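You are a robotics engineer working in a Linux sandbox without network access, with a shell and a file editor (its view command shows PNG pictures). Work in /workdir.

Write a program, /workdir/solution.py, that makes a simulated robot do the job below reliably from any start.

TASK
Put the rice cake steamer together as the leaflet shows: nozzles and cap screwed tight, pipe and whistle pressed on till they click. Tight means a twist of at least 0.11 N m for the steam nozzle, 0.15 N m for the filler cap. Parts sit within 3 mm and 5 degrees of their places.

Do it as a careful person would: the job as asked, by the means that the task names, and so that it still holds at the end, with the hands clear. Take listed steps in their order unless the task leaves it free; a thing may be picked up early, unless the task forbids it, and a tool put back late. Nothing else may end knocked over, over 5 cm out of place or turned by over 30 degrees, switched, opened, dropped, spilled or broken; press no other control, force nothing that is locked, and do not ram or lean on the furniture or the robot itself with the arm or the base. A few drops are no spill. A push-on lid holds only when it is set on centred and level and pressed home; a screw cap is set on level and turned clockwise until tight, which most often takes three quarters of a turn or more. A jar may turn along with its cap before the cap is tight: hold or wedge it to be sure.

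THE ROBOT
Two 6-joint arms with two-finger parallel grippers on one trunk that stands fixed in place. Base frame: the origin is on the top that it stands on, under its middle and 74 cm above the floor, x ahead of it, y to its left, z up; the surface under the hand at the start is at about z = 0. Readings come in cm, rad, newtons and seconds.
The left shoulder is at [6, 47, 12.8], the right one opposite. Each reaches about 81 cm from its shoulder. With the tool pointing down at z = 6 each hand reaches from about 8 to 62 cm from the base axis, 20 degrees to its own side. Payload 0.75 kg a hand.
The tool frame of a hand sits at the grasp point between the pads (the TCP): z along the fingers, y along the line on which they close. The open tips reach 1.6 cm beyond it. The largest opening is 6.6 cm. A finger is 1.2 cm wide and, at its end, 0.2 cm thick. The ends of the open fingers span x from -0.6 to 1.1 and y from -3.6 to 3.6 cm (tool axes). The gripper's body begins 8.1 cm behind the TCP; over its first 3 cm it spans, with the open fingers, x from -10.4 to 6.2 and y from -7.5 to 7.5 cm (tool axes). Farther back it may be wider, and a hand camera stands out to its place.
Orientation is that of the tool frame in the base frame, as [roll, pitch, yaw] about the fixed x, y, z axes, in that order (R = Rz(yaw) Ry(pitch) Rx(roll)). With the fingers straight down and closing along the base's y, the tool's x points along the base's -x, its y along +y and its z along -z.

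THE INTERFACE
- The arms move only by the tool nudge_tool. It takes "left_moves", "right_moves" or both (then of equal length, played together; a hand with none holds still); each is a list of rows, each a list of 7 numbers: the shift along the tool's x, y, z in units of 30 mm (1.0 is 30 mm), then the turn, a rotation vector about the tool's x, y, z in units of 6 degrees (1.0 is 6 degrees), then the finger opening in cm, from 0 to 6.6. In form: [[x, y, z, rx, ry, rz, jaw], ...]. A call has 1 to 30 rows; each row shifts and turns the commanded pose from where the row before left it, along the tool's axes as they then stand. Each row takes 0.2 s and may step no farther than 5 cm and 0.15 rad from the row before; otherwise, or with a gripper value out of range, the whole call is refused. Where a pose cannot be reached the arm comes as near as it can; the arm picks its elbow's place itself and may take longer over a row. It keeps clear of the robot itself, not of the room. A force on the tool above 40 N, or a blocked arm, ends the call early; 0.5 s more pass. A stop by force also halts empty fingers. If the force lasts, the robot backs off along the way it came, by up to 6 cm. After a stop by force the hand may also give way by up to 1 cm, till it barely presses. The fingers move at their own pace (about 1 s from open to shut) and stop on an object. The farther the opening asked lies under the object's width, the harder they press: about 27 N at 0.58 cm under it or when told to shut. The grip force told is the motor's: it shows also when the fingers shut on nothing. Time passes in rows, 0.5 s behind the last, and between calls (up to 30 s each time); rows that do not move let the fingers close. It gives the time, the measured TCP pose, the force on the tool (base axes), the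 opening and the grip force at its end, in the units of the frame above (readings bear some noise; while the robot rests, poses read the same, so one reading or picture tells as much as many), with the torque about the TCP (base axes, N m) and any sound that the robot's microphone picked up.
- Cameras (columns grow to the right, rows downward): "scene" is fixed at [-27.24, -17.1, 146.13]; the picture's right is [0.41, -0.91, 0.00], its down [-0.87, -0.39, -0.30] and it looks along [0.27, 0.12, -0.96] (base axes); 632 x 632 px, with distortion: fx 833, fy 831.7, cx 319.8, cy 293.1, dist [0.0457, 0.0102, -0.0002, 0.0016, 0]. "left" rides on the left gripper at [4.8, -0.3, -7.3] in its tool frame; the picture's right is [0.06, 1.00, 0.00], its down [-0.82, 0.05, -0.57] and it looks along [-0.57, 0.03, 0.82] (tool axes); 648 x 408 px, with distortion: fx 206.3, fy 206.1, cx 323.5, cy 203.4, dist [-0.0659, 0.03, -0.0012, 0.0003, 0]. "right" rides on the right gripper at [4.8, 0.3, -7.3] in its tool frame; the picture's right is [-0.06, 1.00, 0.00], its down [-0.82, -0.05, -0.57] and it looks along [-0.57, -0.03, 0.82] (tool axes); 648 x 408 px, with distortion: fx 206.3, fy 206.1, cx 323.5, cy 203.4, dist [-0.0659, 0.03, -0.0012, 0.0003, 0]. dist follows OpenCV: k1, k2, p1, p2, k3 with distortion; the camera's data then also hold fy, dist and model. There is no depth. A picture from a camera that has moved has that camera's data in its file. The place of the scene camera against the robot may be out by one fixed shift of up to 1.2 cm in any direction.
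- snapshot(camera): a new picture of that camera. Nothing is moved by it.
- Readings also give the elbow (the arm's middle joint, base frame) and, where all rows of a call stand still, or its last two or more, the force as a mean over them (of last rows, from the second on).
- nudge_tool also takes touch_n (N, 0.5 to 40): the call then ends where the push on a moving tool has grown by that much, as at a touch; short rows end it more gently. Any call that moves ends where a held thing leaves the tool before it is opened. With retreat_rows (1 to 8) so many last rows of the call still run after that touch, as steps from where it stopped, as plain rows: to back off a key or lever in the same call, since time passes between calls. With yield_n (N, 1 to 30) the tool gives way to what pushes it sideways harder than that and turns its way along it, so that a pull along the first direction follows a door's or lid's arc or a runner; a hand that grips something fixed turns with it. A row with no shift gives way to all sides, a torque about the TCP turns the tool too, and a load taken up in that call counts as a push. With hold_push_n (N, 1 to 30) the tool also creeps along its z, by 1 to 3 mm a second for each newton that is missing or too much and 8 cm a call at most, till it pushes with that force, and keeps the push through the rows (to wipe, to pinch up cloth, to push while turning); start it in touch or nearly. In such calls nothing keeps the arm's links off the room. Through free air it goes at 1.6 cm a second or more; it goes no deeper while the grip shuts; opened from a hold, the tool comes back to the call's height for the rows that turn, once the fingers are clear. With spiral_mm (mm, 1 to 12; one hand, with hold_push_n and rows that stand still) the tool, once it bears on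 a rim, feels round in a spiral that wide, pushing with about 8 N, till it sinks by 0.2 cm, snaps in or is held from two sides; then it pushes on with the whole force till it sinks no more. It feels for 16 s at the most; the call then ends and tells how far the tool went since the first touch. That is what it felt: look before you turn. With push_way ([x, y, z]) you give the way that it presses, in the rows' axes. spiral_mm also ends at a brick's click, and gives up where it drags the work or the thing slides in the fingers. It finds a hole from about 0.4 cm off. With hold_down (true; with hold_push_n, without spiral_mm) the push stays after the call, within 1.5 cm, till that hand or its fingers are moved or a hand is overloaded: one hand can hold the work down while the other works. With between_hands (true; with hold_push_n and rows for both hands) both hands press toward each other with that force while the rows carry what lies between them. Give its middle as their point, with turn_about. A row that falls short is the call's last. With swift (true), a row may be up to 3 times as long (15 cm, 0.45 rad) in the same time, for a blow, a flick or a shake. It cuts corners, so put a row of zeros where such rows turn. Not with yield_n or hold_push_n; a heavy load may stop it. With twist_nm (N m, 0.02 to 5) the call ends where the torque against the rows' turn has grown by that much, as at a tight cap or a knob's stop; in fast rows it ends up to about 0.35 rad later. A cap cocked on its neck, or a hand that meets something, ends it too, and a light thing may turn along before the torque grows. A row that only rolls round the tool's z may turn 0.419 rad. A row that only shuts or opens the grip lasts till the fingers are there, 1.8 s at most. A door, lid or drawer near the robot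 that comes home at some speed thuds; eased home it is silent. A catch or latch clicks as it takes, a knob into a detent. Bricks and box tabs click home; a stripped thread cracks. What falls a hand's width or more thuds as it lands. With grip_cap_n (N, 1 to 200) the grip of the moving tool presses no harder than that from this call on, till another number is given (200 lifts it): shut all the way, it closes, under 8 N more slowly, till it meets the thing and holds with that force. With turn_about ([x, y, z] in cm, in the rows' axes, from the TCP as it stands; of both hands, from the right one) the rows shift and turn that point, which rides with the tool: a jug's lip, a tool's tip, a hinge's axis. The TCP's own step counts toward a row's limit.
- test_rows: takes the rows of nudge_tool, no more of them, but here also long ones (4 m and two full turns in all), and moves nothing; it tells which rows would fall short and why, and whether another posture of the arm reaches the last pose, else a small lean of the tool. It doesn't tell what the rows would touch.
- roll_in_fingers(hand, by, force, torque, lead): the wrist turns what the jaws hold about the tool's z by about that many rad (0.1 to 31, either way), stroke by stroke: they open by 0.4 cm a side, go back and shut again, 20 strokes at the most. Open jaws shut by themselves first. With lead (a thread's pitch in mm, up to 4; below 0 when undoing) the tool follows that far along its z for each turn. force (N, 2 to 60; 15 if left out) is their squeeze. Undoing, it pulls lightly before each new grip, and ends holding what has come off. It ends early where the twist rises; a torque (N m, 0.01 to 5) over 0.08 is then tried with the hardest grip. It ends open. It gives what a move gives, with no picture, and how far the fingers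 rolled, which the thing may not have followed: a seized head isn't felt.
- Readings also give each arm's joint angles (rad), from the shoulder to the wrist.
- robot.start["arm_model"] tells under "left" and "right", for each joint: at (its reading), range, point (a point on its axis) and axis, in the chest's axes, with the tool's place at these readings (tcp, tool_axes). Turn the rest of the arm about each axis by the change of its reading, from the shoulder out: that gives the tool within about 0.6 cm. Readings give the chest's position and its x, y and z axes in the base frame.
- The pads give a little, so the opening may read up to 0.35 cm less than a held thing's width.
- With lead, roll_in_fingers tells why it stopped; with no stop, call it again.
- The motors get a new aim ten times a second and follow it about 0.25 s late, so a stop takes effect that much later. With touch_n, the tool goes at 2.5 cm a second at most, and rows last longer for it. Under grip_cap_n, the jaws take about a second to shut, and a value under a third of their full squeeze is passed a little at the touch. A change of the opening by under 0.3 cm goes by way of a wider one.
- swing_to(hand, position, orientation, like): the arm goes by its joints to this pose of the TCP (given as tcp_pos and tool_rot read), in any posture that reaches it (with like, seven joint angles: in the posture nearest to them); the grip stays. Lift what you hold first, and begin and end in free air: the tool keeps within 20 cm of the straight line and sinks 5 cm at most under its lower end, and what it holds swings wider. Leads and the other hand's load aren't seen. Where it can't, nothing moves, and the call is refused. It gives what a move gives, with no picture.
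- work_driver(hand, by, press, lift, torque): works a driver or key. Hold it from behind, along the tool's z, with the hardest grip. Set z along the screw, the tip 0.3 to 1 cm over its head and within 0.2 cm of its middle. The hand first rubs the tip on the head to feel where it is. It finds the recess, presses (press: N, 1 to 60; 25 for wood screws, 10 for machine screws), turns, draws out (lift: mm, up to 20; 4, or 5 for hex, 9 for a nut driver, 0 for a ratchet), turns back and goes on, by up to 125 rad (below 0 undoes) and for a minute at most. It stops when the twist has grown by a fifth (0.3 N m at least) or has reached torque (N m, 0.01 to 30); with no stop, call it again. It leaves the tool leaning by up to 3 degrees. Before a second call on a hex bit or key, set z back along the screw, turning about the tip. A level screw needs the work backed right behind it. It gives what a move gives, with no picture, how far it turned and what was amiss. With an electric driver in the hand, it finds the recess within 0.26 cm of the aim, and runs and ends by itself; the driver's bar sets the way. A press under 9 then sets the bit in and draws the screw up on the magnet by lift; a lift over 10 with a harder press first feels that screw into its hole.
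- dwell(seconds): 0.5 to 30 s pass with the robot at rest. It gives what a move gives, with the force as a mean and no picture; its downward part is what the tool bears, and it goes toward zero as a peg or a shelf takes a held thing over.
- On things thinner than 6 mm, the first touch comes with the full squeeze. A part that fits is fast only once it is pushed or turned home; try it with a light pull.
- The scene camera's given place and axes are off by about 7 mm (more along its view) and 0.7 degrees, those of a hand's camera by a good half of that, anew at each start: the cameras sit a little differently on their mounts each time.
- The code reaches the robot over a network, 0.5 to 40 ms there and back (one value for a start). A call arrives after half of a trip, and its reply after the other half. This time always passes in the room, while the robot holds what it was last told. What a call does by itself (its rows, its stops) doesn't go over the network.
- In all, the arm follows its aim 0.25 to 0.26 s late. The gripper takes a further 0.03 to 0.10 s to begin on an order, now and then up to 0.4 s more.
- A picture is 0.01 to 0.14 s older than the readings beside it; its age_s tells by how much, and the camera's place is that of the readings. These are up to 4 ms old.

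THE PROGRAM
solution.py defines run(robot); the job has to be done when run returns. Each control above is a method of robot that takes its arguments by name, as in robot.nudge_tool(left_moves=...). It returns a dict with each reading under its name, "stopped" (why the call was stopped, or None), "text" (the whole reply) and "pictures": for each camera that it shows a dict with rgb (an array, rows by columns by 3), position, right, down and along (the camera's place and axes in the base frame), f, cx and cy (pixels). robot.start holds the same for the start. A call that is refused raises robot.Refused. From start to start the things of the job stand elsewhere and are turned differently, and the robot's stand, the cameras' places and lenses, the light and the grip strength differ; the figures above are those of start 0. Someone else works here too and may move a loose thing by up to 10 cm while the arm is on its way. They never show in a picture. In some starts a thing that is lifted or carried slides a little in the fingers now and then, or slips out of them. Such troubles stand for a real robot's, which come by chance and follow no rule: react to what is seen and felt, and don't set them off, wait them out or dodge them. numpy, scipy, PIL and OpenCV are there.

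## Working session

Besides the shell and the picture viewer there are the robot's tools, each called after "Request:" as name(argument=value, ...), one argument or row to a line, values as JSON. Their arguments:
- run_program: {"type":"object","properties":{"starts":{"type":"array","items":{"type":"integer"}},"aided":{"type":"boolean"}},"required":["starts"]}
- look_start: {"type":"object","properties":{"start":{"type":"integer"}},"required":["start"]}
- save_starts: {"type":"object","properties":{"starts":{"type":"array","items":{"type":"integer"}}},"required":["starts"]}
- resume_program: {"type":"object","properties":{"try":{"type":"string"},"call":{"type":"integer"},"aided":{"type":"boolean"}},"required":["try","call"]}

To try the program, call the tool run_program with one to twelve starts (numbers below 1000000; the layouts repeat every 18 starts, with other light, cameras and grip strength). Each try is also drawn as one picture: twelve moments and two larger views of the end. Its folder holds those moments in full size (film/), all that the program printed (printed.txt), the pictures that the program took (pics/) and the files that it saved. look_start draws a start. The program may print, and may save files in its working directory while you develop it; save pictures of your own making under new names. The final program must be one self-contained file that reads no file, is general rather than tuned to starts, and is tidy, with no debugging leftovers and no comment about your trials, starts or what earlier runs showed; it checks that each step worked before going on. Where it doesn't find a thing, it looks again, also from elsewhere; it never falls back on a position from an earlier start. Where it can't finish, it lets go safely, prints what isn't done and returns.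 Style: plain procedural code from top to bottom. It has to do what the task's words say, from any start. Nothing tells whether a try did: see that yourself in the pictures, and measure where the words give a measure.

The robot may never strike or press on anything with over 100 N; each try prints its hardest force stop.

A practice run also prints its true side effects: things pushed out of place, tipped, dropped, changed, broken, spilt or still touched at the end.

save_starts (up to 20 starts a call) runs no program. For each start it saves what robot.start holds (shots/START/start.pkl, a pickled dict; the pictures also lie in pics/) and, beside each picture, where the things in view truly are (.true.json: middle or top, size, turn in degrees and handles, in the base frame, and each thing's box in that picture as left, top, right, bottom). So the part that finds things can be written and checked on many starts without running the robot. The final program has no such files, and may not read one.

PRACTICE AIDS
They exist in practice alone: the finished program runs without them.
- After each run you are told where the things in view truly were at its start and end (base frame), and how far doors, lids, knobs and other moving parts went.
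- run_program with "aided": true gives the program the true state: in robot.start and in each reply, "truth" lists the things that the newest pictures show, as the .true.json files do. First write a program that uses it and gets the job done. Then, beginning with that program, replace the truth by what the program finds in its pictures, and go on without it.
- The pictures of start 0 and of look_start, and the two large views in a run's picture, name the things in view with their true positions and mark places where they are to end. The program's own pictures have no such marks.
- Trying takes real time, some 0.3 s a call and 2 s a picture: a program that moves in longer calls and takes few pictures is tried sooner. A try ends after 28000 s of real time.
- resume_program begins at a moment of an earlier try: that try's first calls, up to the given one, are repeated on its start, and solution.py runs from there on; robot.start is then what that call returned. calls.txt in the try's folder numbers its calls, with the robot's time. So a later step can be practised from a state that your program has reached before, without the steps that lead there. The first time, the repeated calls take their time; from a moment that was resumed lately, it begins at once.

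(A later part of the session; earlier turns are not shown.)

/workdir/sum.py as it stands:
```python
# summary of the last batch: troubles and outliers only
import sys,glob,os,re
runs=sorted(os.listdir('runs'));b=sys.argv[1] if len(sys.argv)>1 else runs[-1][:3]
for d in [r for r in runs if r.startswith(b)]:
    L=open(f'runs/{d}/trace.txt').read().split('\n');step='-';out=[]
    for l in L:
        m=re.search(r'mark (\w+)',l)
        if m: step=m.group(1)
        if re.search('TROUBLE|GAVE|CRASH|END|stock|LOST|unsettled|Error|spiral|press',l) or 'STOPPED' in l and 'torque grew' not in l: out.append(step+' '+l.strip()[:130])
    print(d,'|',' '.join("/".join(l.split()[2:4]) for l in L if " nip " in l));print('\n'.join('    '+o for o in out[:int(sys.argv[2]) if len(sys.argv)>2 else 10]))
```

Request:
run_program(
  starts=[65,66,67,68,69,70,71,72,73,74,75,76],
  aided=true,
)

```text
start 65: the program ran to its end; ended at 1870 s after 1122 calls; force stops 1, the hardest at 40 N; side effects: none; picture: runs/038_start65/film.png
truly, at the start (base frame, cm): boiler middle [16.3, -1.3, 5.1], turned -94.0 degrees; bamboo mould middle [28.2, 30.6, 4.3], turned 82.0 degrees; mould lid middle [27.0, 22.6, 2.4], turned 82.0 degrees; bamboo mould middle [20.8, 31.6, 4.3], turned 82.0 degrees; mould lid middle [19.7, 23.7, 2.4], turned 82.0 degrees; bamboo mould middle [13.5, 32.6, 4.3], turned 82.0 degrees; mould lid middle [12.4, 24.7, 2.4], turned 82.0 degrees; bamboo mould middle [6.2, 33.7, 4.3], turned 82.0 degrees; mould lid middle [5.1, 25.8, 2.4], turned 82.0 degrees; sealing ring middle [6.3, -34.1, 1.9], turned 91.0 degrees; steam nozzle middle [28.3, -25.7, 2.1], turned 91.0 degrees; steam nozzle middle [20.9, -25.8, 2.1], turned 91.0 degrees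; steam nozzle middle [13.5, -26.0, 2.1], turned 91.0 degrees; steam nozzle middle [6.1, -26.1, 2.1], turned 91.0 degrees; filler cap middle [13.7, -34.0, 1.8], turned 91.0 degrees; whistle pipe middle [28.4, -33.7, 4.1], turned 91.0 degrees
truly, at the end (base frame, cm): boiler middle [16.2, -1.1, 5.1], turned -93.0 degrees; bamboo mould middle [12.3, -10.8, 13.1], turned 18.0 degrees; mould lid middle [12.4, -10.8, 17.4], turned 46.0 degrees; bamboo mould middle [12.6, -4.2, 13.1], turned -50.0 degrees; mould lid middle [12.6, -4.3, 17.4], turned 58.0 degrees; bamboo mould middle [13.0, 2.3, 13.1], turned -177.0 degrees; mould lid middle [13.0, 2.4, 17.4], turned 130.0 degrees; bamboo mould middle [13.4, 8.9, 13.1], turned -146.0 degrees; mould lid middle [13.4, 8.9, 17.4], turned 134.0 degrees; sealing ring middle [20.6, 5.2, 8.7], turned -179.0 degrees; steam nozzle middle [12.6, -4.2, 9.7], turned 69.0 degrees; steam nozzle middle [12.3, -10.8, 9.7], turned 29.0 degrees; filler cap middle [20.5, 5.3, 9.9], turned -114.0 degrees; whistle pipe middle [19.9, -7.9, 11.7], turned 55.0 degrees; whistle middle [19.9, -7.9, 15.3], turned 134.0 degrees; fittings board middle [17.2, -29.9, 1.2], turned -89.0 degrees
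Trouble: the cap is not where it was
Trouble: the pipe does not sit in the fingers
Trouble: the mould does not sit in the fingers
Trouble: the right hand was stopped on its way
Trouble: the mould is not where it was
Trouble: the lid does not sit in the fingers

start 66: the program ran to its end; ended at 2589 s after 1500 calls; force stops 0; side effects: putu mould3 on the floor; picture: runs/038_start66/film.png
truly, at the start (base frame, cm): boiler middle [17.5, -3.3, 5.1], turned -91.0 degrees; bamboo mould middle [24.3, 31.2, 4.3], turned 86.0 degrees; mould lid middle [23.7, 23.2, 2.4], turned 86.0 degrees; bamboo mould middle [16.9, 31.7, 4.3], turned 86.0 degrees; mould lid middle [16.4, 23.7, 2.4], turned 86.0 degrees; bamboo mould middle [9.5, 32.2, 4.3], turned 86.0 degrees; mould lid middle [9.0, 24.2, 2.4], turned 86.0 degrees; bamboo mould middle [2.1, 32.6, 4.3], turned 86.0 degrees; mould lid middle [1.6, 24.7, 2.4], turned 86.0 degrees; sealing ring middle [4.1, -34.1, 1.9], turned 92.0 degrees; steam nozzle middle [26.0, -25.5, 2.1], turned 92.0 degrees; steam nozzle middle [18.6, -25.7, 2.1], turned 92.0 degrees; steam nozzle middle [11.2, -25.9, 2.1], turned 92.0 degrees; steam nozzle middle [3.8, -26.1, 2.1], turned 92.0 degrees; filler cap middle [11.5, -33.9, 1.8], turned 92.0 degrees; whistle pipe middle [26.2, -33.5, 4.1], turned 92.0 degrees
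truly, at the end (base frame, cm): boiler middle [17.0, -3.0, 5.1], turned -90.0 degrees; bamboo mould middle [13.6, -13.0, 13.1], turned -70.0 degrees; mould lid middle [23.7, 23.2, 2.4], turned 86.0 degrees; bamboo mould middle [13.5, -6.3, 13.1], turned -8.0 degrees; mould lid middle [16.4, 23.7, 2.4], turned 86.0 degrees; bamboo mould middle [13.7, 0.2, 13.1], turned 80.0 degrees; mould lid middle [9.0, 24.2, 2.4], turned 86.0 degrees; bamboo mould middle [-78.7, 34.2, -71.9], turned 164.0 degrees; mould lid middle [1.6, 24.7, 2.4], turned 86.0 degrees; sealing ring middle [21.0, 3.5, 8.7], turned -19.0 degrees; steam nozzle middle [13.6, 6.9, 9.7], turned 129.0 degrees; steam nozzle middle [13.6, 0.3, 9.7], turned 67.0 degrees; steam nozzle middle [13.6, -6.3, 9.7], turned 67.0 degrees; steam nozzle middle [13.6, -12.9, 9.7], turned 43.0 degrees; filler cap middle [21.0, 3.6, 9.9], turned -152.0 degrees; whistle pipe middle [21.0, -9.6, 11.7], turned 19.0 degrees
Trouble: the ring did not go home
Trouble: the ring did not go home
Trouble: the pipe does not sit in the fingers
Trouble: the mould does not sit in the fingers
Trouble: no mould was found within reach
Trouble: no mould was found within reach
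Trouble: no mould was found within reach
Trouble: no mould was found within reach
Trouble: no mould was found within reach
Trouble: no mould was found within reach
Trouble: no mould was found within reach
Stopped: call cap. Not done: mould, lid, lid, lid, lid.
CRASH

start 67: the program ran to its end; ended at 1734 s after 1013 calls; force stops 0; side effects: none; picture: runs/038_start67/film.png
truly, at the start (base frame, cm): boiler middle [16.2, 3.9, 5.1], turned -95.0 degrees; bamboo mould middle [27.3, 35.9, 4.3], turned 92.0 degrees; mould lid middle [27.6, 27.9, 2.4], turned 92.0 degrees; bamboo mould middle [19.9, 35.6, 4.3], turned 92.0 degrees; mould lid middle [20.2, 27.6, 2.4], turned 92.0 degrees; bamboo mould middle [12.5, 35.3, 4.3], turned 92.0 degrees; mould lid middle [12.8, 27.4, 2.4], turned 92.0 degrees; bamboo mould middle [5.7, 33.8, 4.3], turned 78.0 degrees; mould lid middle [5.4, 27.1, 2.4], turned 92.0 degrees; sealing ring middle [5.1, -28.5, 1.9], turned 86.0 degrees; steam nozzle middle [27.8, -22.0, 2.1], turned 86.0 degrees; steam nozzle middle [20.4, -21.5, 2.1], turned 86.0 degrees; steam nozzle middle [13.0, -21.0, 2.1], turned 86.0 degrees; steam nozzle middle [5.6, -20.5, 2.1], turned 86.0 degrees; filler cap middle [12.5, -29.0, 1.8], turned 86.0 degrees; whistle pipe middle [27.2, -30.0, 4.1], turned 86.0 degrees
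truly, at the end (base frame, cm): boiler middle [16.2, 3.9, 5.1], turned -94.0 degrees; bamboo mould middle [11.9, -5.7, 13.1], turned 32.0 degrees; mould lid middle [11.9, -5.7, 17.4], turned 50.0 degrees; bamboo mould middle [12.5, 0.9, 13.1], turned 170.0 degrees; mould lid middle [12.4, 0.9, 17.4], turned 74.0 degrees; bamboo mould middle [13.0, 7.4, 13.1], turned -3.0 degrees; mould lid middle [13.0, 7.4, 17.4], turned 87.0 degrees; bamboo mould middle [13.6, 14.0, 13.1], turned -156.0 degrees; mould lid middle [13.5, 14.0, 17.4], turned 79.0 degrees; sealing ring middle [20.7, 10.2, 8.7], turned -148.0 degrees; steam nozzle middle [13.5, 14.0, 9.7], turned 84.0 degrees; steam nozzle middle [13.0, 7.5, 9.7], turned 85.0 degrees; steam nozzle middle [12.5, 0.9, 9.7], turned 45.0 degrees; steam nozzle middle [12.0, -5.7, 9.7], turned 38.0 degrees; filler cap middle [20.7, 10.2, 9.9], turned 156.0 degrees; whistle pipe middle [19.6, -3.0, 11.7], turned 68.0 degrees
Trouble: the nozzle does not sit in the fingers
Trouble: the mould does not sit in the fingers
Trouble: the lid does not sit in the fingers

start 68: the program ran to its end; ended at 1764 s after 1017 calls; force stops 0; side effects: none; picture: runs/038_start68/film.png
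truly, at the start (base frame, cm): boiler middle [14.0, 2.2, 5.1], turned -89.0 degrees; bamboo mould middle [24.0, 34.7, 4.3], turned 94.0 degrees; mould lid middle [24.5, 26.7, 2.4], turned 94.0 degrees; bamboo mould middle [16.6, 34.2, 4.3], turned 94.0 degrees; mould lid middle [17.1, 26.2, 2.4], turned 94.0 degrees; bamboo mould middle [9.2, 33.7, 4.3], turned 94.0 degrees; mould lid middle [9.8, 25.7, 2.4], turned 94.0 degrees; bamboo mould middle [1.8, 33.2, 4.3], turned 94.0 degrees; mould lid middle [2.4, 25.2, 2.4], turned 94.0 degrees; sealing ring middle [6.2, -28.0, 1.9], turned 90.0 degrees; steam nozzle middle [28.4, -20.0, 2.1], turned 90.0 degrees; steam nozzle middle [21.0, -20.0, 2.1], turned 90.0 degrees; steam nozzle middle [13.6, -20.0, 2.1], turned 90.0 degrees; steam nozzle middle [6.2, -20.0, 2.1], turned 90.0 degrees; filler cap middle [13.6, -28.0, 1.8], turned 90.0 degrees; whistle pipe middle [28.4, -28.0, 4.1], turned 90.0 degrees
truly, at the end (base frame, cm): boiler middle [14.0, 2.4, 5.1], turned -90.0 degrees; bamboo mould middle [10.7, -7.4, 13.1], turned 60.0 degrees; mould lid middle [10.8, -7.5, 17.4], turned 46.0 degrees; bamboo mould middle [10.7, -0.8, 13.1], turned 94.0 degrees; mould lid middle [10.8, -0.9, 17.4], turned 2.0 degrees; bamboo mould middle [10.6, 5.7, 13.1], turned -35.0 degrees; mould lid middle [10.6, 5.6, 17.4], turned 87.0 degrees; bamboo mould middle [10.7, 12.4, 13.1], turned 135.0 degrees; mould lid middle [10.7, 12.4, 17.4], turned 126.0 degrees; sealing ring middle [18.1, 9.0, 8.7], turned 34.0 degrees; steam nozzle middle [10.6, 12.3, 9.7], turned 146.0 degrees; steam nozzle middle [10.6, 5.7, 9.7], turned 88.0 degrees; steam nozzle middle [10.6, -0.9, 9.7], turned 48.0 degrees; steam nozzle middle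 [10.7, -7.5, 9.7], turned 42.0 degrees; filler cap middle [18.0, 9.0, 9.9], turned 80.0 degrees; whistle pipe middle [18.0, -4.2, 11.7], turned 10.0 degrees
Trouble: the cap does not sit in the fingers
Trouble: the nozzle is not where it was
Trouble: the mould does not sit in the fingers
Trouble: the lid does not sit in the fingers

start 69: the program ran to its end; ended at 2090 s after 1299 calls; force stops 2, the hardest at 46 N; side effects: none; picture: runs/038_start69/film.png
truly, at the start (base frame, cm): boiler middle [16.1, 3.4, 5.1], turned -100.0 degrees; bamboo mould middle [27.2, 36.0, 4.3], turned 91.0 degrees; mould lid middle [27.3, 28.0, 2.4], turned 91.0 degrees; bamboo mould middle [19.8, 35.9, 4.3], turned 91.0 degrees; mould lid middle [19.9, 27.9, 2.4], turned 91.0 degrees; bamboo mould middle [12.4, 35.8, 4.3], turned 91.0 degrees; mould lid middle [12.5, 27.8, 2.4], turned 91.0 degrees; bamboo mould middle [6.2, 32.8, 4.3], turned 69.0 degrees; mould lid middle [5.1, 27.6, 2.4], turned 91.0 degrees; sealing ring middle [4.4, -28.4, 1.9], turned 87.0 degrees; steam nozzle middle [26.9, -21.5, 2.1], turned 87.0 degrees; steam nozzle middle [19.5, -21.1, 2.1], turned 87.0 degrees; steam nozzle middle [12.1, -20.8, 2.1], turned 87.0 degrees; steam nozzle middle [4.7, -20.4, 2.1], turned 87.0 degrees; filler cap middle [11.8, -28.8, 1.8], turned 87.0 degrees; whistle pipe middle [26.5, -29.5, 4.1], turned 87.0 degrees
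truly, at the end (base frame, cm): boiler middle [16.0, 3.6, 5.1], turned -99.0 degrees; bamboo mould middle [10.9, -5.6, 13.1], turned 18.0 degrees; mould lid middle [10.8, -5.6, 17.4], turned 43.0 degrees; bamboo mould middle [12.0, 1.0, 13.1], turned 75.0 degrees; mould lid middle [11.9, 1.0, 17.4], turned 73.0 degrees; bamboo mould middle [13.1, 7.4, 13.1], turned 117.0 degrees; mould lid middle [13.0, 7.4, 17.4], turned 78.0 degrees; bamboo mould middle [14.3, 13.8, 13.1], turned 144.0 degrees; mould lid middle [13.0, 22.3, 1.6], turned -106.0 degrees; sealing ring middle [8.7, -18.3, 1.1], turned 51.0 degrees; steam nozzle middle [14.3, 13.9, 9.7], turned 145.0 degrees; steam nozzle middle [13.2, 7.4, 9.7], turned 84.0 degrees; steam nozzle middle [12.1, 0.9, 9.7], turned 91.0 degrees; steam nozzle middle [11.0, -5.6, 9.7], turned 74.0 degrees; filler cap middle [21.0, 9.4, 9.9], turned -8.0 degrees; whistle pipe middle [18.9, -3.6, 11.7], turned 75.0 degrees
Trouble: the ring does not sit in the fingers
Trouble: the right hand was stopped on its way
Trouble: the mould does not sit in the fingers
Trouble: the lid does not sit in the fingers
Trouble: the left hand was stopped on its way
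Trouble: the fingers did not close on the lid
Trouble: the fingers did not close on the lid
Trouble: the fingers did not close on the lid
Trouble: the left hand was stopped on its way
Trouble: the fingers did not close on the lid
Trouble: the fingers did not close on the lid
Trouble: the fingers did not close on the lid
Trouble: the fingers did not close on the lid

start 70: the program ran to its end; ended at 2647 s after 1500 calls; force stops 0; side effects: putu mould2 on the floor; picture: runs/038_start70/film.png
truly, at the start (base frame, cm): boiler middle [15.5, -2.0, 5.1], turned -88.0 degrees; bamboo mould middle [24.1, 30.4, 4.3], turned 83.0 degrees; mould lid middle [23.2, 22.5, 2.4], turned 83.0 degrees; bamboo mould middle [16.8, 31.3, 4.3], turned 83.0 degrees; mould lid middle [15.8, 23.3, 2.4], turned 83.0 degrees; bamboo mould middle [9.4, 32.1, 4.3], turned 83.0 degrees; mould lid middle [8.5, 24.2, 2.4], turned 83.0 degrees; bamboo mould middle [2.1, 33.0, 4.3], turned 83.0 degrees; mould lid middle [1.1, 25.0, 2.4], turned 83.0 degrees; sealing ring middle [3.3, -34.2, 1.9], turned 88.0 degrees; steam nozzle middle [25.8, -26.8, 2.1], turned 88.0 degrees; steam nozzle middle [18.4, -26.6, 2.1], turned 88.0 degrees; steam nozzle middle [11.0, -26.4, 2.1], turned 88.0 degrees; steam nozzle middle [3.6, -26.2, 2.1], turned 88.0 degrees; filler cap middle [10.7, -34.4, 1.8], turned 88.0 degrees; whistle pipe middle [25.5, -34.8, 4.1], turned 88.0 degrees
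truly, at the end (base frame, cm): boiler middle [15.5, -1.8, 5.1], turned -88.0 degrees; bamboo mould middle [12.5, -11.8, 13.1], turned 5.0 degrees; mould lid middle [23.2, 22.5, 2.4], turned 83.0 degrees; bamboo mould middle [12.2, -5.2, 13.1], turned 35.0 degrees; mould lid middle [15.8, 23.3, 2.4], turned 83.0 degrees; bamboo mould middle [-2.2, -2.5, -71.9], turned 86.0 degrees; mould lid middle [8.5, 24.2, 2.4], turned 83.0 degrees; bamboo mould middle [12.0, 1.4, 13.1], turned 127.0 degrees; mould lid middle [1.1, 25.0, 2.4], turned 83.0 degrees; sealing ring middle [19.2, 4.9, 8.7], turned -87.0 degrees; steam nozzle middle [11.7, 7.9, 9.7], turned 112.0 degrees; steam nozzle middle [11.9, 1.4, 9.7], turned 83.0 degrees; steam nozzle middle [12.2, -5.2, 9.7], turned 47.0 degrees; steam nozzle middle [12.5, -11.8, 9.7], turned 40.0 degrees; filler cap middle [19.2, 5.0, 9.9], turned -128.0 degrees; whistle pipe middle [19.7, -8.2, 11.7], turned 50.0 degrees
Trouble: the pipe does not sit in the fingers
Trouble: the mould does not sit in the fingers
Trouble: the right hand has no free way
Trouble: the left hand was stopped on its way
Trouble: the left hand has no free way
Trouble: no mould was found within reach
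Trouble: no mould was found within reach
Trouble: no mould was found within reach
Trouble: no mould was found within reach
Trouble: no mould was found within reach
Trouble: no mould was found within reach
Trouble: no mould was found within reach
Stopped: call cap. Not done: mould, lid, lid, lid, lid.
CRASH

start 71: the program ran to its end; ended at 1718 s after 1034 calls; force stops 0; side effects: none; picture: runs/038_start71/film.png
truly, at the start (base frame, cm): boiler middle [18.2, 2.3, 5.1], turned -91.0 degrees; bamboo mould middle [26.4, 34.7, 4.3], turned 89.0 degrees; mould lid middle [26.4, 26.7, 2.4], turned 89.0 degrees; bamboo mould middle [19.0, 34.8, 4.3], turned 89.0 degrees; mould lid middle [19.0, 26.8, 2.4], turned 89.0 degrees; bamboo mould middle [11.6, 34.9, 4.3], turned 89.0 degrees; mould lid middle [11.6, 26.9, 2.4], turned 89.0 degrees; bamboo mould middle [4.7, 33.8, 4.3], turned 79.0 degrees; mould lid middle [4.2, 26.9, 2.4], turned 89.0 degrees; sealing ring middle [4.3, -30.6, 1.9], turned 96.0 degrees; steam nozzle middle [25.6, -20.4, 2.1], turned 96.0 degrees; steam nozzle middle [18.2, -21.1, 2.1], turned 96.0 degrees; steam nozzle middle [10.9, -21.9, 2.1], turned 96.0 degrees; steam nozzle middle [3.5, -22.7, 2.1], turned 96.0 degrees; filler cap middle [11.7, -29.9, 1.8], turned 96.0 degrees; whistle pipe middle [26.4, -28.3, 4.1], turned 96.0 degrees
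truly, at the end (base frame, cm): boiler middle [17.8, 1.8, 5.1], turned -91.0 degrees; bamboo mould middle [14.3, -8.2, 13.1], turned 65.0 degrees; mould lid middle [14.2, -8.2, 17.4], turned 49.0 degrees; bamboo mould middle [14.3, -1.5, 13.1], turned 93.0 degrees; mould lid middle [14.3, -1.6, 17.4], turned 120.0 degrees; bamboo mould middle [14.4, 5.1, 13.1], turned 106.0 degrees; mould lid middle [14.4, 5.0, 17.4], turned 155.0 degrees; bamboo mould middle [14.5, 11.7, 13.1], turned 108.0 degrees; mould lid middle [14.4, 11.7, 17.4], turned 119.0 degrees; sealing ring middle [21.9, 8.3, 8.7], turned -155.0 degrees; steam nozzle middle [14.6, 11.7, 9.7], turned 101.0 degrees; steam nozzle middle [14.5, 5.1, 9.7], turned 110.0 degrees; steam nozzle middle [14.4, -1.5, 9.7], turned 58.0 degrees; steam nozzle middle [14.3, -8.1, 9.7], turned 24.0 degrees; filler cap middle [21.9, 8.3, 9.9], turned 171.0 degrees; whistle pipe middle [21.7, -4.9, 11.7], turned 114.0 degrees
Trouble: the nozzle does not sit in the fingers
Trouble: the mould does not sit in the fingers
Trouble: the lid does not sit in the fingers

start 72: the program ran to its end; ended at 1988 s after 1185 calls; force stops 0; side effects: none; picture: runs/038_start72/film.png
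truly, at the start (base frame, cm): boiler middle [18.2, -1.2, 5.1], turned -88.0 degrees; bamboo mould middle [25.2, 30.8, 4.3], turned 83.0 degrees; mould lid middle [24.2, 22.9, 2.4], turned 83.0 degrees; bamboo mould middle [17.9, 31.7, 4.3], turned 83.0 degrees; mould lid middle [16.9, 23.8, 2.4], turned 83.0 degrees; bamboo mould middle [10.5, 32.6, 4.3], turned 83.0 degrees; mould lid middle [9.5, 24.7, 2.4], turned 83.0 degrees; bamboo mould middle [3.2, 33.5, 4.3], turned 83.0 degrees; mould lid middle [2.2, 25.6, 2.4], turned 83.0 degrees; sealing ring middle [4.8, -33.0, 1.9], turned 86.0 degrees; steam nozzle middle [27.5, -26.6, 2.1], turned 86.0 degrees; steam nozzle middle [20.2, -26.1, 2.1], turned 86.0 degrees; steam nozzle middle [12.8, -25.6, 2.1], turned 86.0 degrees; steam nozzle middle [5.4, -25.0, 2.1], turned 86.0 degrees; filler cap middle [12.2, -33.5, 1.8], turned 86.0 degrees; whistle pipe middle [27.0, -34.6, 4.1], turned 86.0 degrees
truly, at the end (base frame, cm): boiler middle [18.1, -1.2, 5.1], turned -87.0 degrees; bamboo mould middle [15.2, -11.1, 13.1], turned -2.0 degrees; mould lid middle [15.2, -11.1, 17.4], turned 48.0 degrees; bamboo mould middle [14.9, -4.6, 13.1], turned 42.0 degrees; mould lid middle [14.9, -4.6, 17.4], turned -109.0 degrees; bamboo mould middle [14.5, 2.0, 13.1], turned 4.0 degrees; mould lid middle [14.5, 2.0, 17.4], turned 108.0 degrees; bamboo mould middle [14.2, 8.6, 13.1], turned -120.0 degrees; mould lid middle [14.2, 8.7, 17.4], turned 125.0 degrees; sealing ring middle [21.7, 5.6, 8.7], turned -83.0 degrees; steam nozzle middle [14.2, 8.5, 9.7], turned 109.0 degrees; steam nozzle middle [14.5, 2.0, 9.7], turned 85.0 degrees; steam nozzle middle [14.9, -4.6, 9.7], turned 19.0 degrees; steam nozzle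 middle [15.2, -11.2, 9.7], turned 60.0 degrees; filler cap middle [21.8, 5.6, 9.9], turned -131.0 degrees; whistle pipe middle [22.4, -7.6, 11.7], turned 12.0 degrees
Trouble: the nozzle does not sit in the fingers
Trouble: the nozzle is not where it was
Trouble: the right hand was stopped on its way
Trouble: the mould does not sit in the fingers
Trouble: the lid does not sit in the fingers

start 73: the program ran to its end; ended at 1717 s after 1005 calls; force stops 0; side effects: none; picture: runs/038_start73/film.png
truly, at the start (base frame, cm): boiler middle [18.5, 2.5, 5.1], turned -94.0 degrees; bamboo mould middle [26.9, 36.5, 4.3], turned 93.0 degrees; mould lid middle [27.3, 28.5, 2.4], turned 93.0 degrees; bamboo mould middle [19.5, 36.1, 4.3], turned 93.0 degrees; mould lid middle [19.9, 28.1, 2.4], turned 93.0 degrees; bamboo mould middle [12.1, 35.6, 4.3], turned 93.0 degrees; mould lid middle [12.6, 27.7, 2.4], turned 93.0 degrees; bamboo mould middle [5.6, 33.2, 4.3], turned 76.0 degrees; mould lid middle [5.2, 27.2, 2.4], turned 93.0 degrees; sealing ring middle [6.0, -29.6, 1.9], turned 94.0 degrees; steam nozzle middle [27.6, -20.1, 2.1], turned 94.0 degrees; steam nozzle middle [20.2, -20.6, 2.1], turned 94.0 degrees; steam nozzle middle [12.8, -21.1, 2.1], turned 94.0 degrees; steam nozzle middle [5.4, -21.6, 2.1], turned 94.0 degrees; filler cap middle [13.4, -29.1, 1.8], turned 94.0 degrees; whistle pipe middle [28.1, -28.1, 4.1], turned 94.0 degrees
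truly, at the end (base frame, cm): boiler middle [18.5, 2.5, 5.1], turned -94.0 degrees; bamboo mould middle [14.5, -7.1, 13.1], turned 44.0 degrees; mould lid middle [14.6, -7.1, 17.4], turned 51.0 degrees; bamboo mould middle [15.0, -0.6, 13.1], turned 76.0 degrees; mould lid middle [15.0, -0.4, 17.4], turned 64.0 degrees; bamboo mould middle [15.4, 6.0, 13.1], turned 91.0 degrees; mould lid middle [15.5, 6.0, 17.4], turned 130.0 degrees; bamboo mould middle [15.9, 12.5, 13.1], turned -150.0 degrees; mould lid middle [16.9, 12.8, 18.2], turned 144.0 degrees; sealing ring middle [23.0, 8.7, 8.7], turned -154.0 degrees; steam nozzle middle [15.8, 12.6, 9.7], turned 153.0 degrees; steam nozzle middle [15.4, 6.0, 9.7], turned 125.0 degrees; steam nozzle middle [14.9, -0.6, 9.7], turned 57.0 degrees; steam nozzle middle [14.4, -7.2, 9.7], turned 25.0 degrees; filler cap middle [23.0, 8.8, 9.9], turned 176.0 degrees; whistle pipe middle [22.0, -4.4, 11.7], turned 84.0 degrees
Trouble: the nozzle does not sit in the fingers
Trouble: the nozzle is not where it was
Trouble: the mould does not sit in the fingers
Trouble: the place of the mould is not in sight
Trouble: the lid does not sit in the fingers

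start 74: the program ran to its end; ended at 2894 s after 1500 calls; force stops 0; side effects: none; picture: runs/038_start74/film.png
truly, at the start (base frame, cm): boiler middle [17.7, 2.1, 5.1], turned -90.0 degrees; bamboo mould middle [27.6, 33.4, 4.3], turned 85.0 degrees; mould lid middle [26.9, 25.4, 2.4], turned 85.0 degrees; bamboo mould middle [20.3, 34.1, 4.3], turned 85.0 degrees; mould lid middle [19.5, 26.1, 2.4], turned 85.0 degrees; bamboo mould middle [12.9, 34.8, 4.3], turned 85.0 degrees; mould lid middle [12.2, 26.8, 2.4], turned 85.0 degrees; bamboo mould middle [6.8, 33.2, 4.3], turned 78.0 degrees; mould lid middle [4.8, 27.5, 2.4], turned 85.0 degrees; sealing ring middle [3.7, -28.5, 1.9], turned 90.0 degrees; steam nozzle middle [25.9, -20.5, 2.1], turned 90.0 degrees; steam nozzle middle [18.5, -20.5, 2.1], turned 90.0 degrees; steam nozzle middle [11.1, -20.5, 2.1], turned 90.0 degrees; steam nozzle middle [3.7, -20.5, 2.1], turned 90.0 degrees; filler cap middle [11.1, -28.5, 1.8], turned 90.0 degrees; whistle pipe middle [25.9, -28.5, 4.1], turned 90.0 degrees
truly, at the end (base frame, cm): boiler middle [17.7, 2.0, 5.1], turned -90.0 degrees; bamboo mould middle [27.6, 33.4, 4.3], turned 85.0 degrees; mould lid middle [26.9, 25.4, 2.4], turned 85.0 degrees; bamboo mould middle [20.3, 34.1, 4.3], turned 85.0 degrees; mould lid middle [19.5, 26.1, 2.4], turned 85.0 degrees; bamboo mould middle [12.9, 34.8, 4.3], turned 85.0 degrees; mould lid middle [12.2, 26.8, 2.4], turned 85.0 degrees; bamboo mould middle [6.8, 33.2, 4.3], turned 78.0 degrees; mould lid middle [4.8, 27.5, 2.4], turned 85.0 degrees; sealing ring middle [21.7, 8.6, 8.7], turned -65.0 degrees; steam nozzle middle [14.4, 12.0, 9.7], turned 120.0 degrees; steam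 nozzle middle [14.3, 5.4, 9.7], turned 97.0 degrees; steam nozzle middle [14.3, -1.2, 9.7], turned 49.0 degrees; steam nozzle middle [14.2, -7.8, 9.7], turned 41.0 degrees; filler cap middle [21.7, 8.6, 9.9], turned 3.0 degrees; whistle pipe middle [21.6, -4.6, 11.7], turned 120.0 degrees
Trouble: the nozzle is not where it was
Trouble: the whistle does not sit in the fingers
Trouble: no whistle was found within reach
Trouble: no whistle was found within reach
Trouble: no whistle was found within reach
Trouble: no whistle was found within reach
Trouble: no whistle was found within reach
Trouble: no whistle was found within reach
Trouble: no whistle was found within reach
Trouble: no whistle was found within reach
Stopped: call cap. Not done: whistle, mould, mould, mould, mould, lid, lid, lid, lid.
CRASH

start 75: the program ran to its end; ended at 1854 s after 1057 calls; force stops 0; side effects: none; picture: runs/038_start75/film.png
truly, at the start (base frame, cm): boiler middle [16.7, 2.5, 5.1], turned -84.0 degrees; bamboo mould middle [26.2, 34.8, 4.3], turned 89.0 degrees; mould lid middle [26.1, 26.8, 2.4], turned 89.0 degrees; bamboo mould middle [18.8, 34.9, 4.3], turned 89.0 degrees; mould lid middle [18.7, 26.9, 2.4], turned 89.0 degrees; bamboo mould middle [11.4, 35.0, 4.3], turned 89.0 degrees; mould lid middle [11.3, 27.0, 2.4], turned 89.0 degrees; bamboo mould middle [4.8, 33.0, 4.3], turned 73.0 degrees; mould lid middle [3.9, 27.2, 2.4], turned 89.0 degrees; sealing ring middle [3.7, -28.5, 1.9], turned 90.0 degrees; steam nozzle middle [25.9, -20.5, 2.1], turned 90.0 degrees; steam nozzle middle [18.5, -20.5, 2.1], turned 90.0 degrees; steam nozzle middle [11.1, -20.5, 2.1], turned 90.0 degrees; steam nozzle middle [3.7, -20.5, 2.1], turned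 90.0 degrees; filler cap middle [11.1, -28.5, 1.8], turned 90.0 degrees; whistle pipe middle [25.9, -28.5, 4.1], turned 90.0 degrees
truly, at the end (base frame, cm): boiler middle [16.8, 2.3, 5.1], turned -84.0 degrees; bamboo mould middle [14.5, -7.9, 13.1], turned 11.0 degrees; mould lid middle [14.5, -7.8, 17.4], turned 53.0 degrees; bamboo mould middle [13.7, -1.3, 13.1], turned 85.0 degrees; mould lid middle [13.7, -1.3, 17.4], turned 14.0 degrees; bamboo mould middle [13.0, 5.3, 13.1], turned 120.0 degrees; mould lid middle [13.1, 5.4, 17.4], turned -179.0 degrees; bamboo mould middle [12.3, 11.8, 13.1], turned -142.0 degrees; mould lid middle [12.4, 11.9, 17.4], turned 125.0 degrees; sealing ring middle [20.1, 9.3, 8.7], turned -59.0 degrees; steam nozzle middle [12.3, 11.8, 9.7], turned -174.0 degrees; steam nozzle middle [13.7, -1.3, 9.7], turned 55.0 degrees; steam nozzle middle [14.4, -7.9, 9.7], turned 48.0 degrees; filler cap middle [20.0, 9.3, 9.9], turned 167.0 degrees; whistle pipe middle [21.4, -3.8, 11.7], turned 81.0 degrees; whistle middle [21.4, -3.8, 15.3], turned 80.0 degrees
Trouble: the whistle does not sit in the fingers
Trouble: the mould does not sit in the fingers
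Trouble: the lid does not sit in the fingers

start 76: the program ran to its end; ended at 1797 s after 1093 calls; force stops 0; side effects: none; picture: runs/038_start76/film.png
truly, at the start (base frame, cm): boiler middle [15.0, 3.3, 5.1], turned -85.0 degrees; bamboo mould middle [28.7, 35.9, 4.3], turned 91.0 degrees; mould lid middle [28.8, 27.9, 2.4], turned 91.0 degrees; bamboo mould middle [21.3, 35.9, 4.3], turned 91.0 degrees; mould lid middle [21.4, 27.9, 2.4], turned 91.0 degrees; bamboo mould middle [13.9, 35.8, 4.3], turned 91.0 degrees; mould lid middle [14.0, 27.8, 2.4], turned 91.0 degrees; bamboo mould middle [8.3, 33.6, 4.3], turned 87.0 degrees; mould lid middle [6.6, 27.7, 2.4], turned 91.0 degrees; sealing ring middle [6.6, -30.6, 1.9], turned 98.0 degrees; steam nozzle middle [27.5, -19.6, 2.1], turned 98.0 degrees; steam nozzle middle [20.2, -20.6, 2.1], turned 98.0 degrees; steam nozzle middle [12.8, -21.7, 2.1], turned 98.0 degrees; steam nozzle middle [5.5, -22.7, 2.1], turned 98.0 degrees; filler cap middle [14.0, -29.6, 1.8], turned 98.0 degrees; whistle pipe middle [28.6, -27.5, 4.1], turned 98.0 degrees
truly, at the end (base frame, cm): boiler middle [14.9, 3.9, 5.1], turned -87.0 degrees; bamboo mould middle [12.0, -6.1, 13.1], turned 50.0 degrees; mould lid middle [12.0, -6.1, 17.4], turned 26.0 degrees; bamboo mould middle [11.6, 0.6, 13.1], turned 85.0 degrees; mould lid middle [11.6, 0.7, 17.4], turned 114.0 degrees; bamboo mould middle [11.3, 7.1, 13.1], turned 107.0 degrees; mould lid middle [11.2, 7.2, 17.4], turned 121.0 degrees; bamboo mould middle [8.3, 33.6, 4.3], turned 87.0 degrees; mould lid middle [6.6, 27.7, 2.4], turned 91.0 degrees; sealing ring middle [18.6, 10.7, 8.7], turned -147.0 degrees; steam nozzle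 middle [16.5, -1.6, 10.2], turned -135.0 degrees; steam nozzle middle [11.3, 7.1, 9.7], turned 127.0 degrees; steam nozzle middle [11.6, 0.5, 9.7], turned 80.0 degrees; steam nozzle middle [12.0, -6.1, 9.7], turned 56.0 degrees; filler cap middle [18.6, 10.7, 9.9], turned 18.0 degrees; whistle pipe middle [19.2, -2.5, 11.7], turned 17.0 degrees
Trouble: the nozzle does not sit in the fingers
Trouble: the nozzle does not sit in the fingers
Trouble: the nozzle does not sit in the fingers
Trouble: the nozzle does not sit in the fingers
Trouble: the nozzle does not sit in the fingers
Trouble: the nozzle does not sit in the fingers
Trouble: the nozzle does not sit in the fingers
Trouble: the nozzle does not sit in the fingers
Trouble: the nozzle does not sit in the fingers
Trouble: the nozzle does not sit in the fingers
The part could not be set down properly: the nozzle does not sit in the fingers
Trouble: the nozzle is not where it was
Trouble: the mould does not sit in the fingers
Trouble: the lid does not sit in the fingers
```

```bash
cd /workdir; ls runs | tail -13; python3 sum.py 038 14
```

```text
037_start64
038_start65
038_start66
038_start67
038_start68
038_start69
038_start70
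038_start71
038_start72
038_start73
038_start74
038_start75
038_start76
038_start65 | 1/0.38 6/0.45 5/0.37 5/0.6 7/0.31
    s0 87   spiral [0.   0.01 0.31]
    s1 112 TROUBLE the cap is not where it was
    s1 135 stock: missing {'cap': 1}
    s6 604 TROUBLE the pipe does not sit in the fingers
    s6 646 stock: missing {'pipe': 1}
    s7 683   spiral [0.02 0.06 0.05] snap
    s9 725 TROUBLE the mould does not sit in the fingers
    s9 769 stock: missing {'mould': 1}
    s9 798   STOPPED stopped in row 4 (right hand): the force on the tool passed its limit at 40 N (the reading
    s9 799 TROUBLE the right hand was stopped on its way
    s9 824 stock: missing {'mould': 1}
    s9 853 TROUBLE the mould is not where it was
    s9 878 stock: missing {'mould': 1}
    s15 1051 TROUBLE the lid does not sit in the fingers
038_start66 | 7/0.34 4/0.43 7/0.4 3/0.43 12/0.32
    s0 87 TROUBLE the ring did not go home
    s0 99 TROUBLE the ring did not go home
    s1 205   spiral [ 0.09 -0.11 -0.03]
    s2 304   spiral [-0.36 -0.26  0.38]
    s2 313   spiral [-0.4  -0.21 -0.06]
    s6 646 TROUBLE the pipe does not sit in the fingers
    s6 688 stock: missing {'pipe': 1}
    s11 822 TROUBLE the mould does not sit in the fingers
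    s11 864 stock: missing {'mould': 1}
    s11 910 TROUBLE no mould was found within reach
    s11 955 stock: missing {'mould': 1}
    s11 1010 TROUBLE no mould was found within reach
    s11 1055 stock: missing {'mould': 1}
    s11 1101 TROUBLE no mould was found within reach
038_start67 | 3/0.35 7/0.35 6/0.3 4/0.43 4/0.48
    - 66 stock: missing {'mould': 1}
    s2 194 TROUBLE the nozzle does not sit in the fingers
    s2 238 stock: missing {'nozzle': 1}
    s3 372   spiral [-0.01  0.    0.07]
    s10 721 TROUBLE the mould does not sit in the fingers
    s10 763 stock: missing {'mould': 1, 'lid': 1}
    s15 914 TROUBLE the lid does not sit in the fingers
    s15 959 stock: missing {'lid': 1}
    s15 1013 END real 2556 cpu 140
038_start68 | 8/0.36 15/0.33 8/0.37 4/0.31 3/0.46
    s1 91 TROUBLE the cap does not sit in the fingers
    s1 135 stock: missing {'cap': 1}
    s3 333 TROUBLE the nozzle is not where it was
    s3 356 stock: missing {'nozzle': 1}
    s10 722 TROUBLE the mould does not sit in the fingers
    s10 761 stock: missing {'mould': 1}
    s13 899 TROUBLE the lid does not sit in the fingers
    s13 933 stock: missing {'lid': 1}
    s15 1017 END real 2694 cpu 182
038_start69 | 12/0.38 6/0.43 9/0.34 13/0.34 7/0.32
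    - 66 stock: missing {'mould': 1}
    s0 85 TROUBLE the ring does not sit in the fingers
    s3 313   spiral [-0.06 -0.07 -0.  ]
    s4 399   STOPPED stopped in row 6 (right hand): the held thing left the tool; the commanded pose is now the
    s4 400 TROUBLE the right hand was stopped on its way
    s4 436 stock: missing {'nozzle': 1}
    s7 672   spiral [-0.01 -0.01  0.02] snap
    s11 764 TROUBLE the mould does not sit in the fingers
    s11 806 stock: missing {'mould': 1}
    s15 923 TROUBLE the lid does not sit in the fingers
    s15 968 stock: missing {'lid': 1}
    s15 992   STOPPED stopped in row 5 (left hand): the force on the tool passed its limit at 46 N (the readings
    s15 993 TROUBLE the left hand was stopped on its way
    s15 1019 stock: missing {}
038_start70 | 7/0.37 11/0.33 3/0.31 3/0.36 3/0.42
    s6 582 TROUBLE the pipe does not sit in the fingers
    s6 624 stock: missing {'pipe': 1}
    s7 689   spiral [-0.03  0.07 -0.05]
    s10 752 TROUBLE the mould does not sit in the fingers
    s10 788 stock: missing {'mould': 1}
    s10 808 TROUBLE the right hand has no free way
    s10 832 stock: missing {'mould': 1}
    s10 862   STOPPED stopped in row 8 (left hand): the held thing left the tool; the commanded pose is now the
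    s10 863 TROUBLE the left hand was stopped on its way
    s10 867 TROUBLE the left hand has no free way
    s10 902 stock: missing {'mould': 1}
    s11 973 TROUBLE no mould was found within reach
    s11 1014 stock: missing {'mould': 1}
    s11 1060 TROUBLE no mould was found within reach
038_start71 | 3/0.33 11/0.3 13/0.29 FAILED/24 5/0.42 FAILED/24 7/0.34
    s0 70   spiral [ 0.   -0.77  0.78]
    s3 286   spiral [ 0.05 -0.18 -0.03]
    s5 494 TROUBLE the nozzle does not sit in the fingers
    s5 536 stock: missing {'nozzle': 1}
    s7 714   spiral [ 0.08 -0.01 -0.01] snap
    s9 757 TROUBLE the mould does not sit in the fingers
    s9 797 stock: missing {'mould': 1}
    s14 938 TROUBLE the lid does not sit in the fingers
    s14 980 stock: missing {'lid': 1}
    s15 1034 END real 2567 cpu 111
038_start72 | 3/0.34 8/0.35 9/0.29 9/0.33 4/0.42
    s4 379 TROUBLE the nozzle does not sit in the fingers
    s4 421 stock: missing {'nozzle': 1}
    s5 530 TROUBLE the nozzle is not where it was
    s5 553 stock: missing {'nozzle': 1}
    s5 564   STOPPED stopped in row 7 (right hand): the held thing left the tool; the commanded pose is now the
    s5 565 TROUBLE the right hand was stopped on its way
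    s5 607 stock: missing {'nozzle': 1}
    s9 773 TROUBLE the mould does not sit in the fingers
    s9 817 stock: missing {'mould': 1, 'lid': 1}
    s12 1014 TROUBLE the lid does not sit in the fingers
    s12 1058 stock: missing {'lid': 1}
    s15 1185 END real 2970 cpu 209
038_start73 | 9/0.36 5/0.53 2/0.37 6/0.31 7/0.34
    - 66 stock: missing {'mould': 1}
    s3 293 TROUBLE the nozzle does not sit in the fingers
    s3 337 stock: missing {'nozzle': 1}
    s4 438 TROUBLE the nozzle is not where it was
    s4 461 stock: missing {'nozzle': 1}
    s8 698 TROUBLE the mould does not sit in the fingers
    s8 742 stock: missing {'mould': 1}
    s11 862 TROUBLE the place of the mould is not in sight
    s15 976 TROUBLE the lid does not sit in the fingers
    s15 1005 END real 2599 cpu 125
038_start74 | 2/0.39 4/0.33 5/0.44 10/0.36 5/0.39
    - 66 stock: missing {'mould': 1}
    s0 94   spiral [ 0.03 -0.16  0.39]
    s4 380 TROUBLE the nozzle is not where it was
    s4 403 stock: missing {'nozzle': 1}
    s7 604 TROUBLE the whistle does not sit in the fingers
    s7 646 stock: missing {'whistle': 1}
    s7 722 TROUBLE no whistle was found within reach
    s7 764 stock: missing {'whistle': 1}
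    s7 827 TROUBLE no whistle was found within reach
    s7 850 stock: missing {'whistle': 1}
    s7 903 TROUBLE no whistle was found within reach
    s7 945 stock: missing {'whistle': 1}
    s7 1006 TROUBLE no whistle was found within reach
    s7 1048 stock: missing {'whistle': 1}
038_start75 | 2/0.33 4/0.41 6/0.43 4/0.3 4/0.34
    - 66 stock: missing {'mould': 1}
    s6 558   spiral [0.1  0.08 0.47]
    s7 574 TROUBLE the whistle does not sit in the fingers
    s7 616 stock: missing {'whistle': 1}
    s8 707 TROUBLE the mould does not sit in the fingers
    s8 751 stock: missing {'mould': 1, 'lid': 1}
    s14 943 TROUBLE the lid does not sit in the fingers
    s14 986 stock: missing {'lid': 1}
    s15 1057 END real 2686 cpu 198
038_start76 | 0/0.34 5/0.46 5/0.34 4/0.29
    - 88 stock: missing {'mould': 2}
    s2 214 TROUBLE the nozzle does not sit in the fingers
    s2 258 stock: missing {'nozzle': 1}
    s2 410 TROUBLE the nozzle does not sit in the fingers
    s2 415 TROUBLE the nozzle does not sit in the fingers
    s2 420 TROUBLE the nozzle does not sit in the fingers
    s2 425 TROUBLE the nozzle does not sit in the fingers
    s2 430 TROUBLE the nozzle does not sit in the fingers
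    s2 435 TROUBLE the nozzle does not sit in the fingers
    s2 440 TROUBLE the nozzle does not sit in the fingers
    s2 445 TROUBLE the nozzle does not sit in the fingers
    s2 450 TROUBLE the nozzle does not sit in the fingers
    s2 450 GAVE UP the nozzle could not be put on
    s2 460 TROUBLE the nozzle is not where it was
```

```bash
cd /workdir; cat dr.py | head -30; cat t72.py; sed -n 1,60p runs/038_start69/trace.txt | cut -c1-200
```

```text
# what happened from each drop / trouble to the next finished step
import sys,re
d=sys.argv[1];L=open(f'runs/{d}/trace.txt').read().split('\n');lo,hi=(int(sys.argv[2]),int(sys.argv[3])) if len(sys.argv)>3 else (0,99999)
full=len(sys.argv)>4;step=None;on=False;last=''
for l in L:
    if not l[:4].strip().isdigit(): continue
    m=re.search(r'mark s(\d+)',l)
    if m and m.group(1)!=step: step=m.group(1);on=False
    if re.search('DROP|TROUBLE|LOST',l): on=True
    if not lo<=int(l[:4])<=hi: continue
    if full or on and not re.search(r' (grip|boiler \[|stroke|nip|push|dip|mark|travel|lowered|sits|seen)',l):
        l=re.sub(r'array|np.float64|\s(?=\s)','',l)
        print(l[:150])
# usage: t72.py run n,n,n : pictures with the held part and the fittings drawn
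from dev.off import *
G=program();tiles=[]
d=sys.argv[1];ns=list(map(int,sys.argv[2].split(',')))
for n,arm,v in shots(G,d):
    if n in ns:
        it=[(f['kind'],G['pose_of'](f),(0,255,0)) for f in G['in_sight']()+G['world']['parts'] if f is not arm['held']]
        if arm['held']: it.append((arm['held']['kind'],v['tool']@arm['held']['grip'],(255,0,255)))
        im=draw(G,v,it,k=1)
        im=np.ascontiguousarray(im[::-1,::-1]);cv2.putText(im,str(n),(3,14),0,.5,(255,0,255),1);tiles.append(im)
sheet(tiles,2)
  27 calibrated [0.18 0.4 ] 57 [ 0.    0.03  0.21 -0.73 -0.4  -1.09]
  27 survey [('lid', [20.0, 28.0]), ('mould', [6.3, 32.9]), ('mould', [19.9, 36.0]), ('lid', [27.4, 28.2]), ('mould', [27.2, 36.2]), ('lid', [12.6, 27.9]), ('lid', [5.2, 27.8])]
  50 calibrated [0.2  0.44] 63 [-0.    0.2  -0.1  -1.48 -0.59 -0.97]
  50 survey [('ring', [4.7, -28.4]), ('nozzle', [19.8, -21.0]), ('whistle', [19.5, -28.9]), ('pipe', [26.9, -29.2]), ('nozzle', [12.5, -20.7]), ('cap', [12.1, -28.7]), ('nozzle', [5.1, -20.3]), ('nozz
  66 stock: missing {'mould': 1}
  66   suspect mould [12.46 35.9   4.3 ] None 0.75 of 1
  66 found mould [12.46 35.9   4.3 ] None 0.75
  66 PLAN {'ring': 1, 'mould': 4, 'lid': 4}
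  66 == mark s0
  72 pick ring [  4.7 -28.4   1.6] None right yaw -138 lean 15
  76   seen (array([ 0.01, -0.03,  0.  ]), array([0., 0., 1.]), array([0.81, 1.  , 0.94]))
  78   seen (array([ 0.02, -0.02,  0.  ]), array([0., 0., 1.]), array([0.84, 1.  , 0.89]))
  82   grip [ 0.03  0.03 -0.01] [0.3 0. ] q 0.82 w 3.61
  83   yaw 72 room 0.5
  83   travel [22.1 11.2 14.6] room 0.5 1
  83 DROP ring row 8 of 25
  85   grip [ 0.01 -0.04  0.02] [0.  0.3] q 0.20 w 5.11
  85 TROUBLE the ring does not sit in the fingers
  89   travel [17. -4. 22.] room 0.3 0
  94   boiler ['0.02-0.04j', '0.04-0.00j', '0.04+0.00j', '-0.06-0.23j', '0.03+0.00j']
  94 boiler found again [-0.02  0.06] [10, 10, 10]
  98   sits ringed neck (array([-0.06,  0.1 ]), array([0.5 , 1.  , 0.99]))
  98 == mark s1
 100 pick cap [ 12.1 -28.7   0.8] None right yaw 144 lean 25
 103   seen (array([-0.06,  0.04,  0.  ]), array([0., 0., 1.]), array([0.6, 1. , 1. ]))
 105   seen (array([ 0.01, -0.03,  0.  ]), array([0., 0., 1.]), array([0.59, 1.  , 0.91]))
 110   grip [ 0.05  0.14 -0.06] [0.1 0.2] q 0.63 w 3.73
 113   grip [ 0.04  0.02 -0.02] [-0.1  0.3] q 0.58 w 3.73
 113   boiler ['-0.07+0.10j']
 116   grip [ 0.02 -0.01 -0.02] [-0.2  0.2] q 0.61 w 3.73
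 116   boiler ['-0.02+0.03j', '-0.03-0.00j']
 119   grip [ 0.01  0.   -0.  ] [-0.1  0. ] q 0.58 w 3.73
 119   boiler ['0.03+0.03j']
 123   grip [ 0.   -0.01 -0.  ] [0.  0.1] q 0.55 w 3.73
 124   dip [-0.02 -0.05  1.19] [-0.03 -0.04 -0.04] entry 0.64 
 125   push 1 [-0.03 -0.02 -0.04] 
 126   grip [0.01 0.01 0.  ] [-0.2 -0.1] q 0.53 w 3.73
 126   lowered [-0.03 -0.02 -0.05] to -0.15 tilt 0.00 
 129   sits cap (array([ 0.  , -0.03]), array([0.53, 1.  , 1.  ]))
 135   boiler ['0.02-0.10j', '*0.01-0.05j']
 141   stroke 180 [0.01 0.   0.54] q 0.58 0.02 
 148   stroke 359 [-0.07  0.03  0.43] q 0.56 0.04 
 155   stroke 539 [-0.01  0.04  0.32] q 0.55 0.05 
 163   stroke 719 [-0.1   0.07  0.23] q 0.56 0.05 
 169   stroke 898 [-0.01  0.02  0.14] q 0.55 0.04 
 177   STOPPED stopped in row 9 (left hand): the torque grew by the amount asked; the commanded pose is n
 179   stroke 1068 [-0.01 -0.01  0.04] q 0.56 -0.14 
 198   nip 12 0.38 
 200 == mark s2
 201 pick nozzle [ 27.2 -21.3   0.8] None right yaw 12 lean 25
 204   seen (array([0.02, 0.04, 0.  ]), array([0., 0., 1.]), array([0.7 , 1.  , 0.61]))
 206   seen (array([0.01, 0.03, 0.  ]), array([0., 0., 1.]), array([0.67, 1.  , 0.45]))
 210   grip [-0.02  0.07  0.08] [-0.3  0.2] q 0.73 w 3.82
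 213   grip [ 0.01 -0.01 -0.01] [-0.1  0.2] q 0.69 w 3.82
 213   boiler ['*0.01+0.01j']
 217   grip [ 0.01 -0.01 -0.  ] [-0.1  0.1] q 0.66 w 3.82
 218   dip [ 0.02 -0.04  0.86] [-0.04 -0.1  -0.01] entry 0.50 
 219   push 1 [-0.03 -0.08 -0.01] 
 220   grip [-0.01  0.   -0.01] [-0.   0.3] q 0.68 w 3.82
 220   lowered [-0.03 -0.07 -0.  ] to -0.15 tilt 0.01 
```

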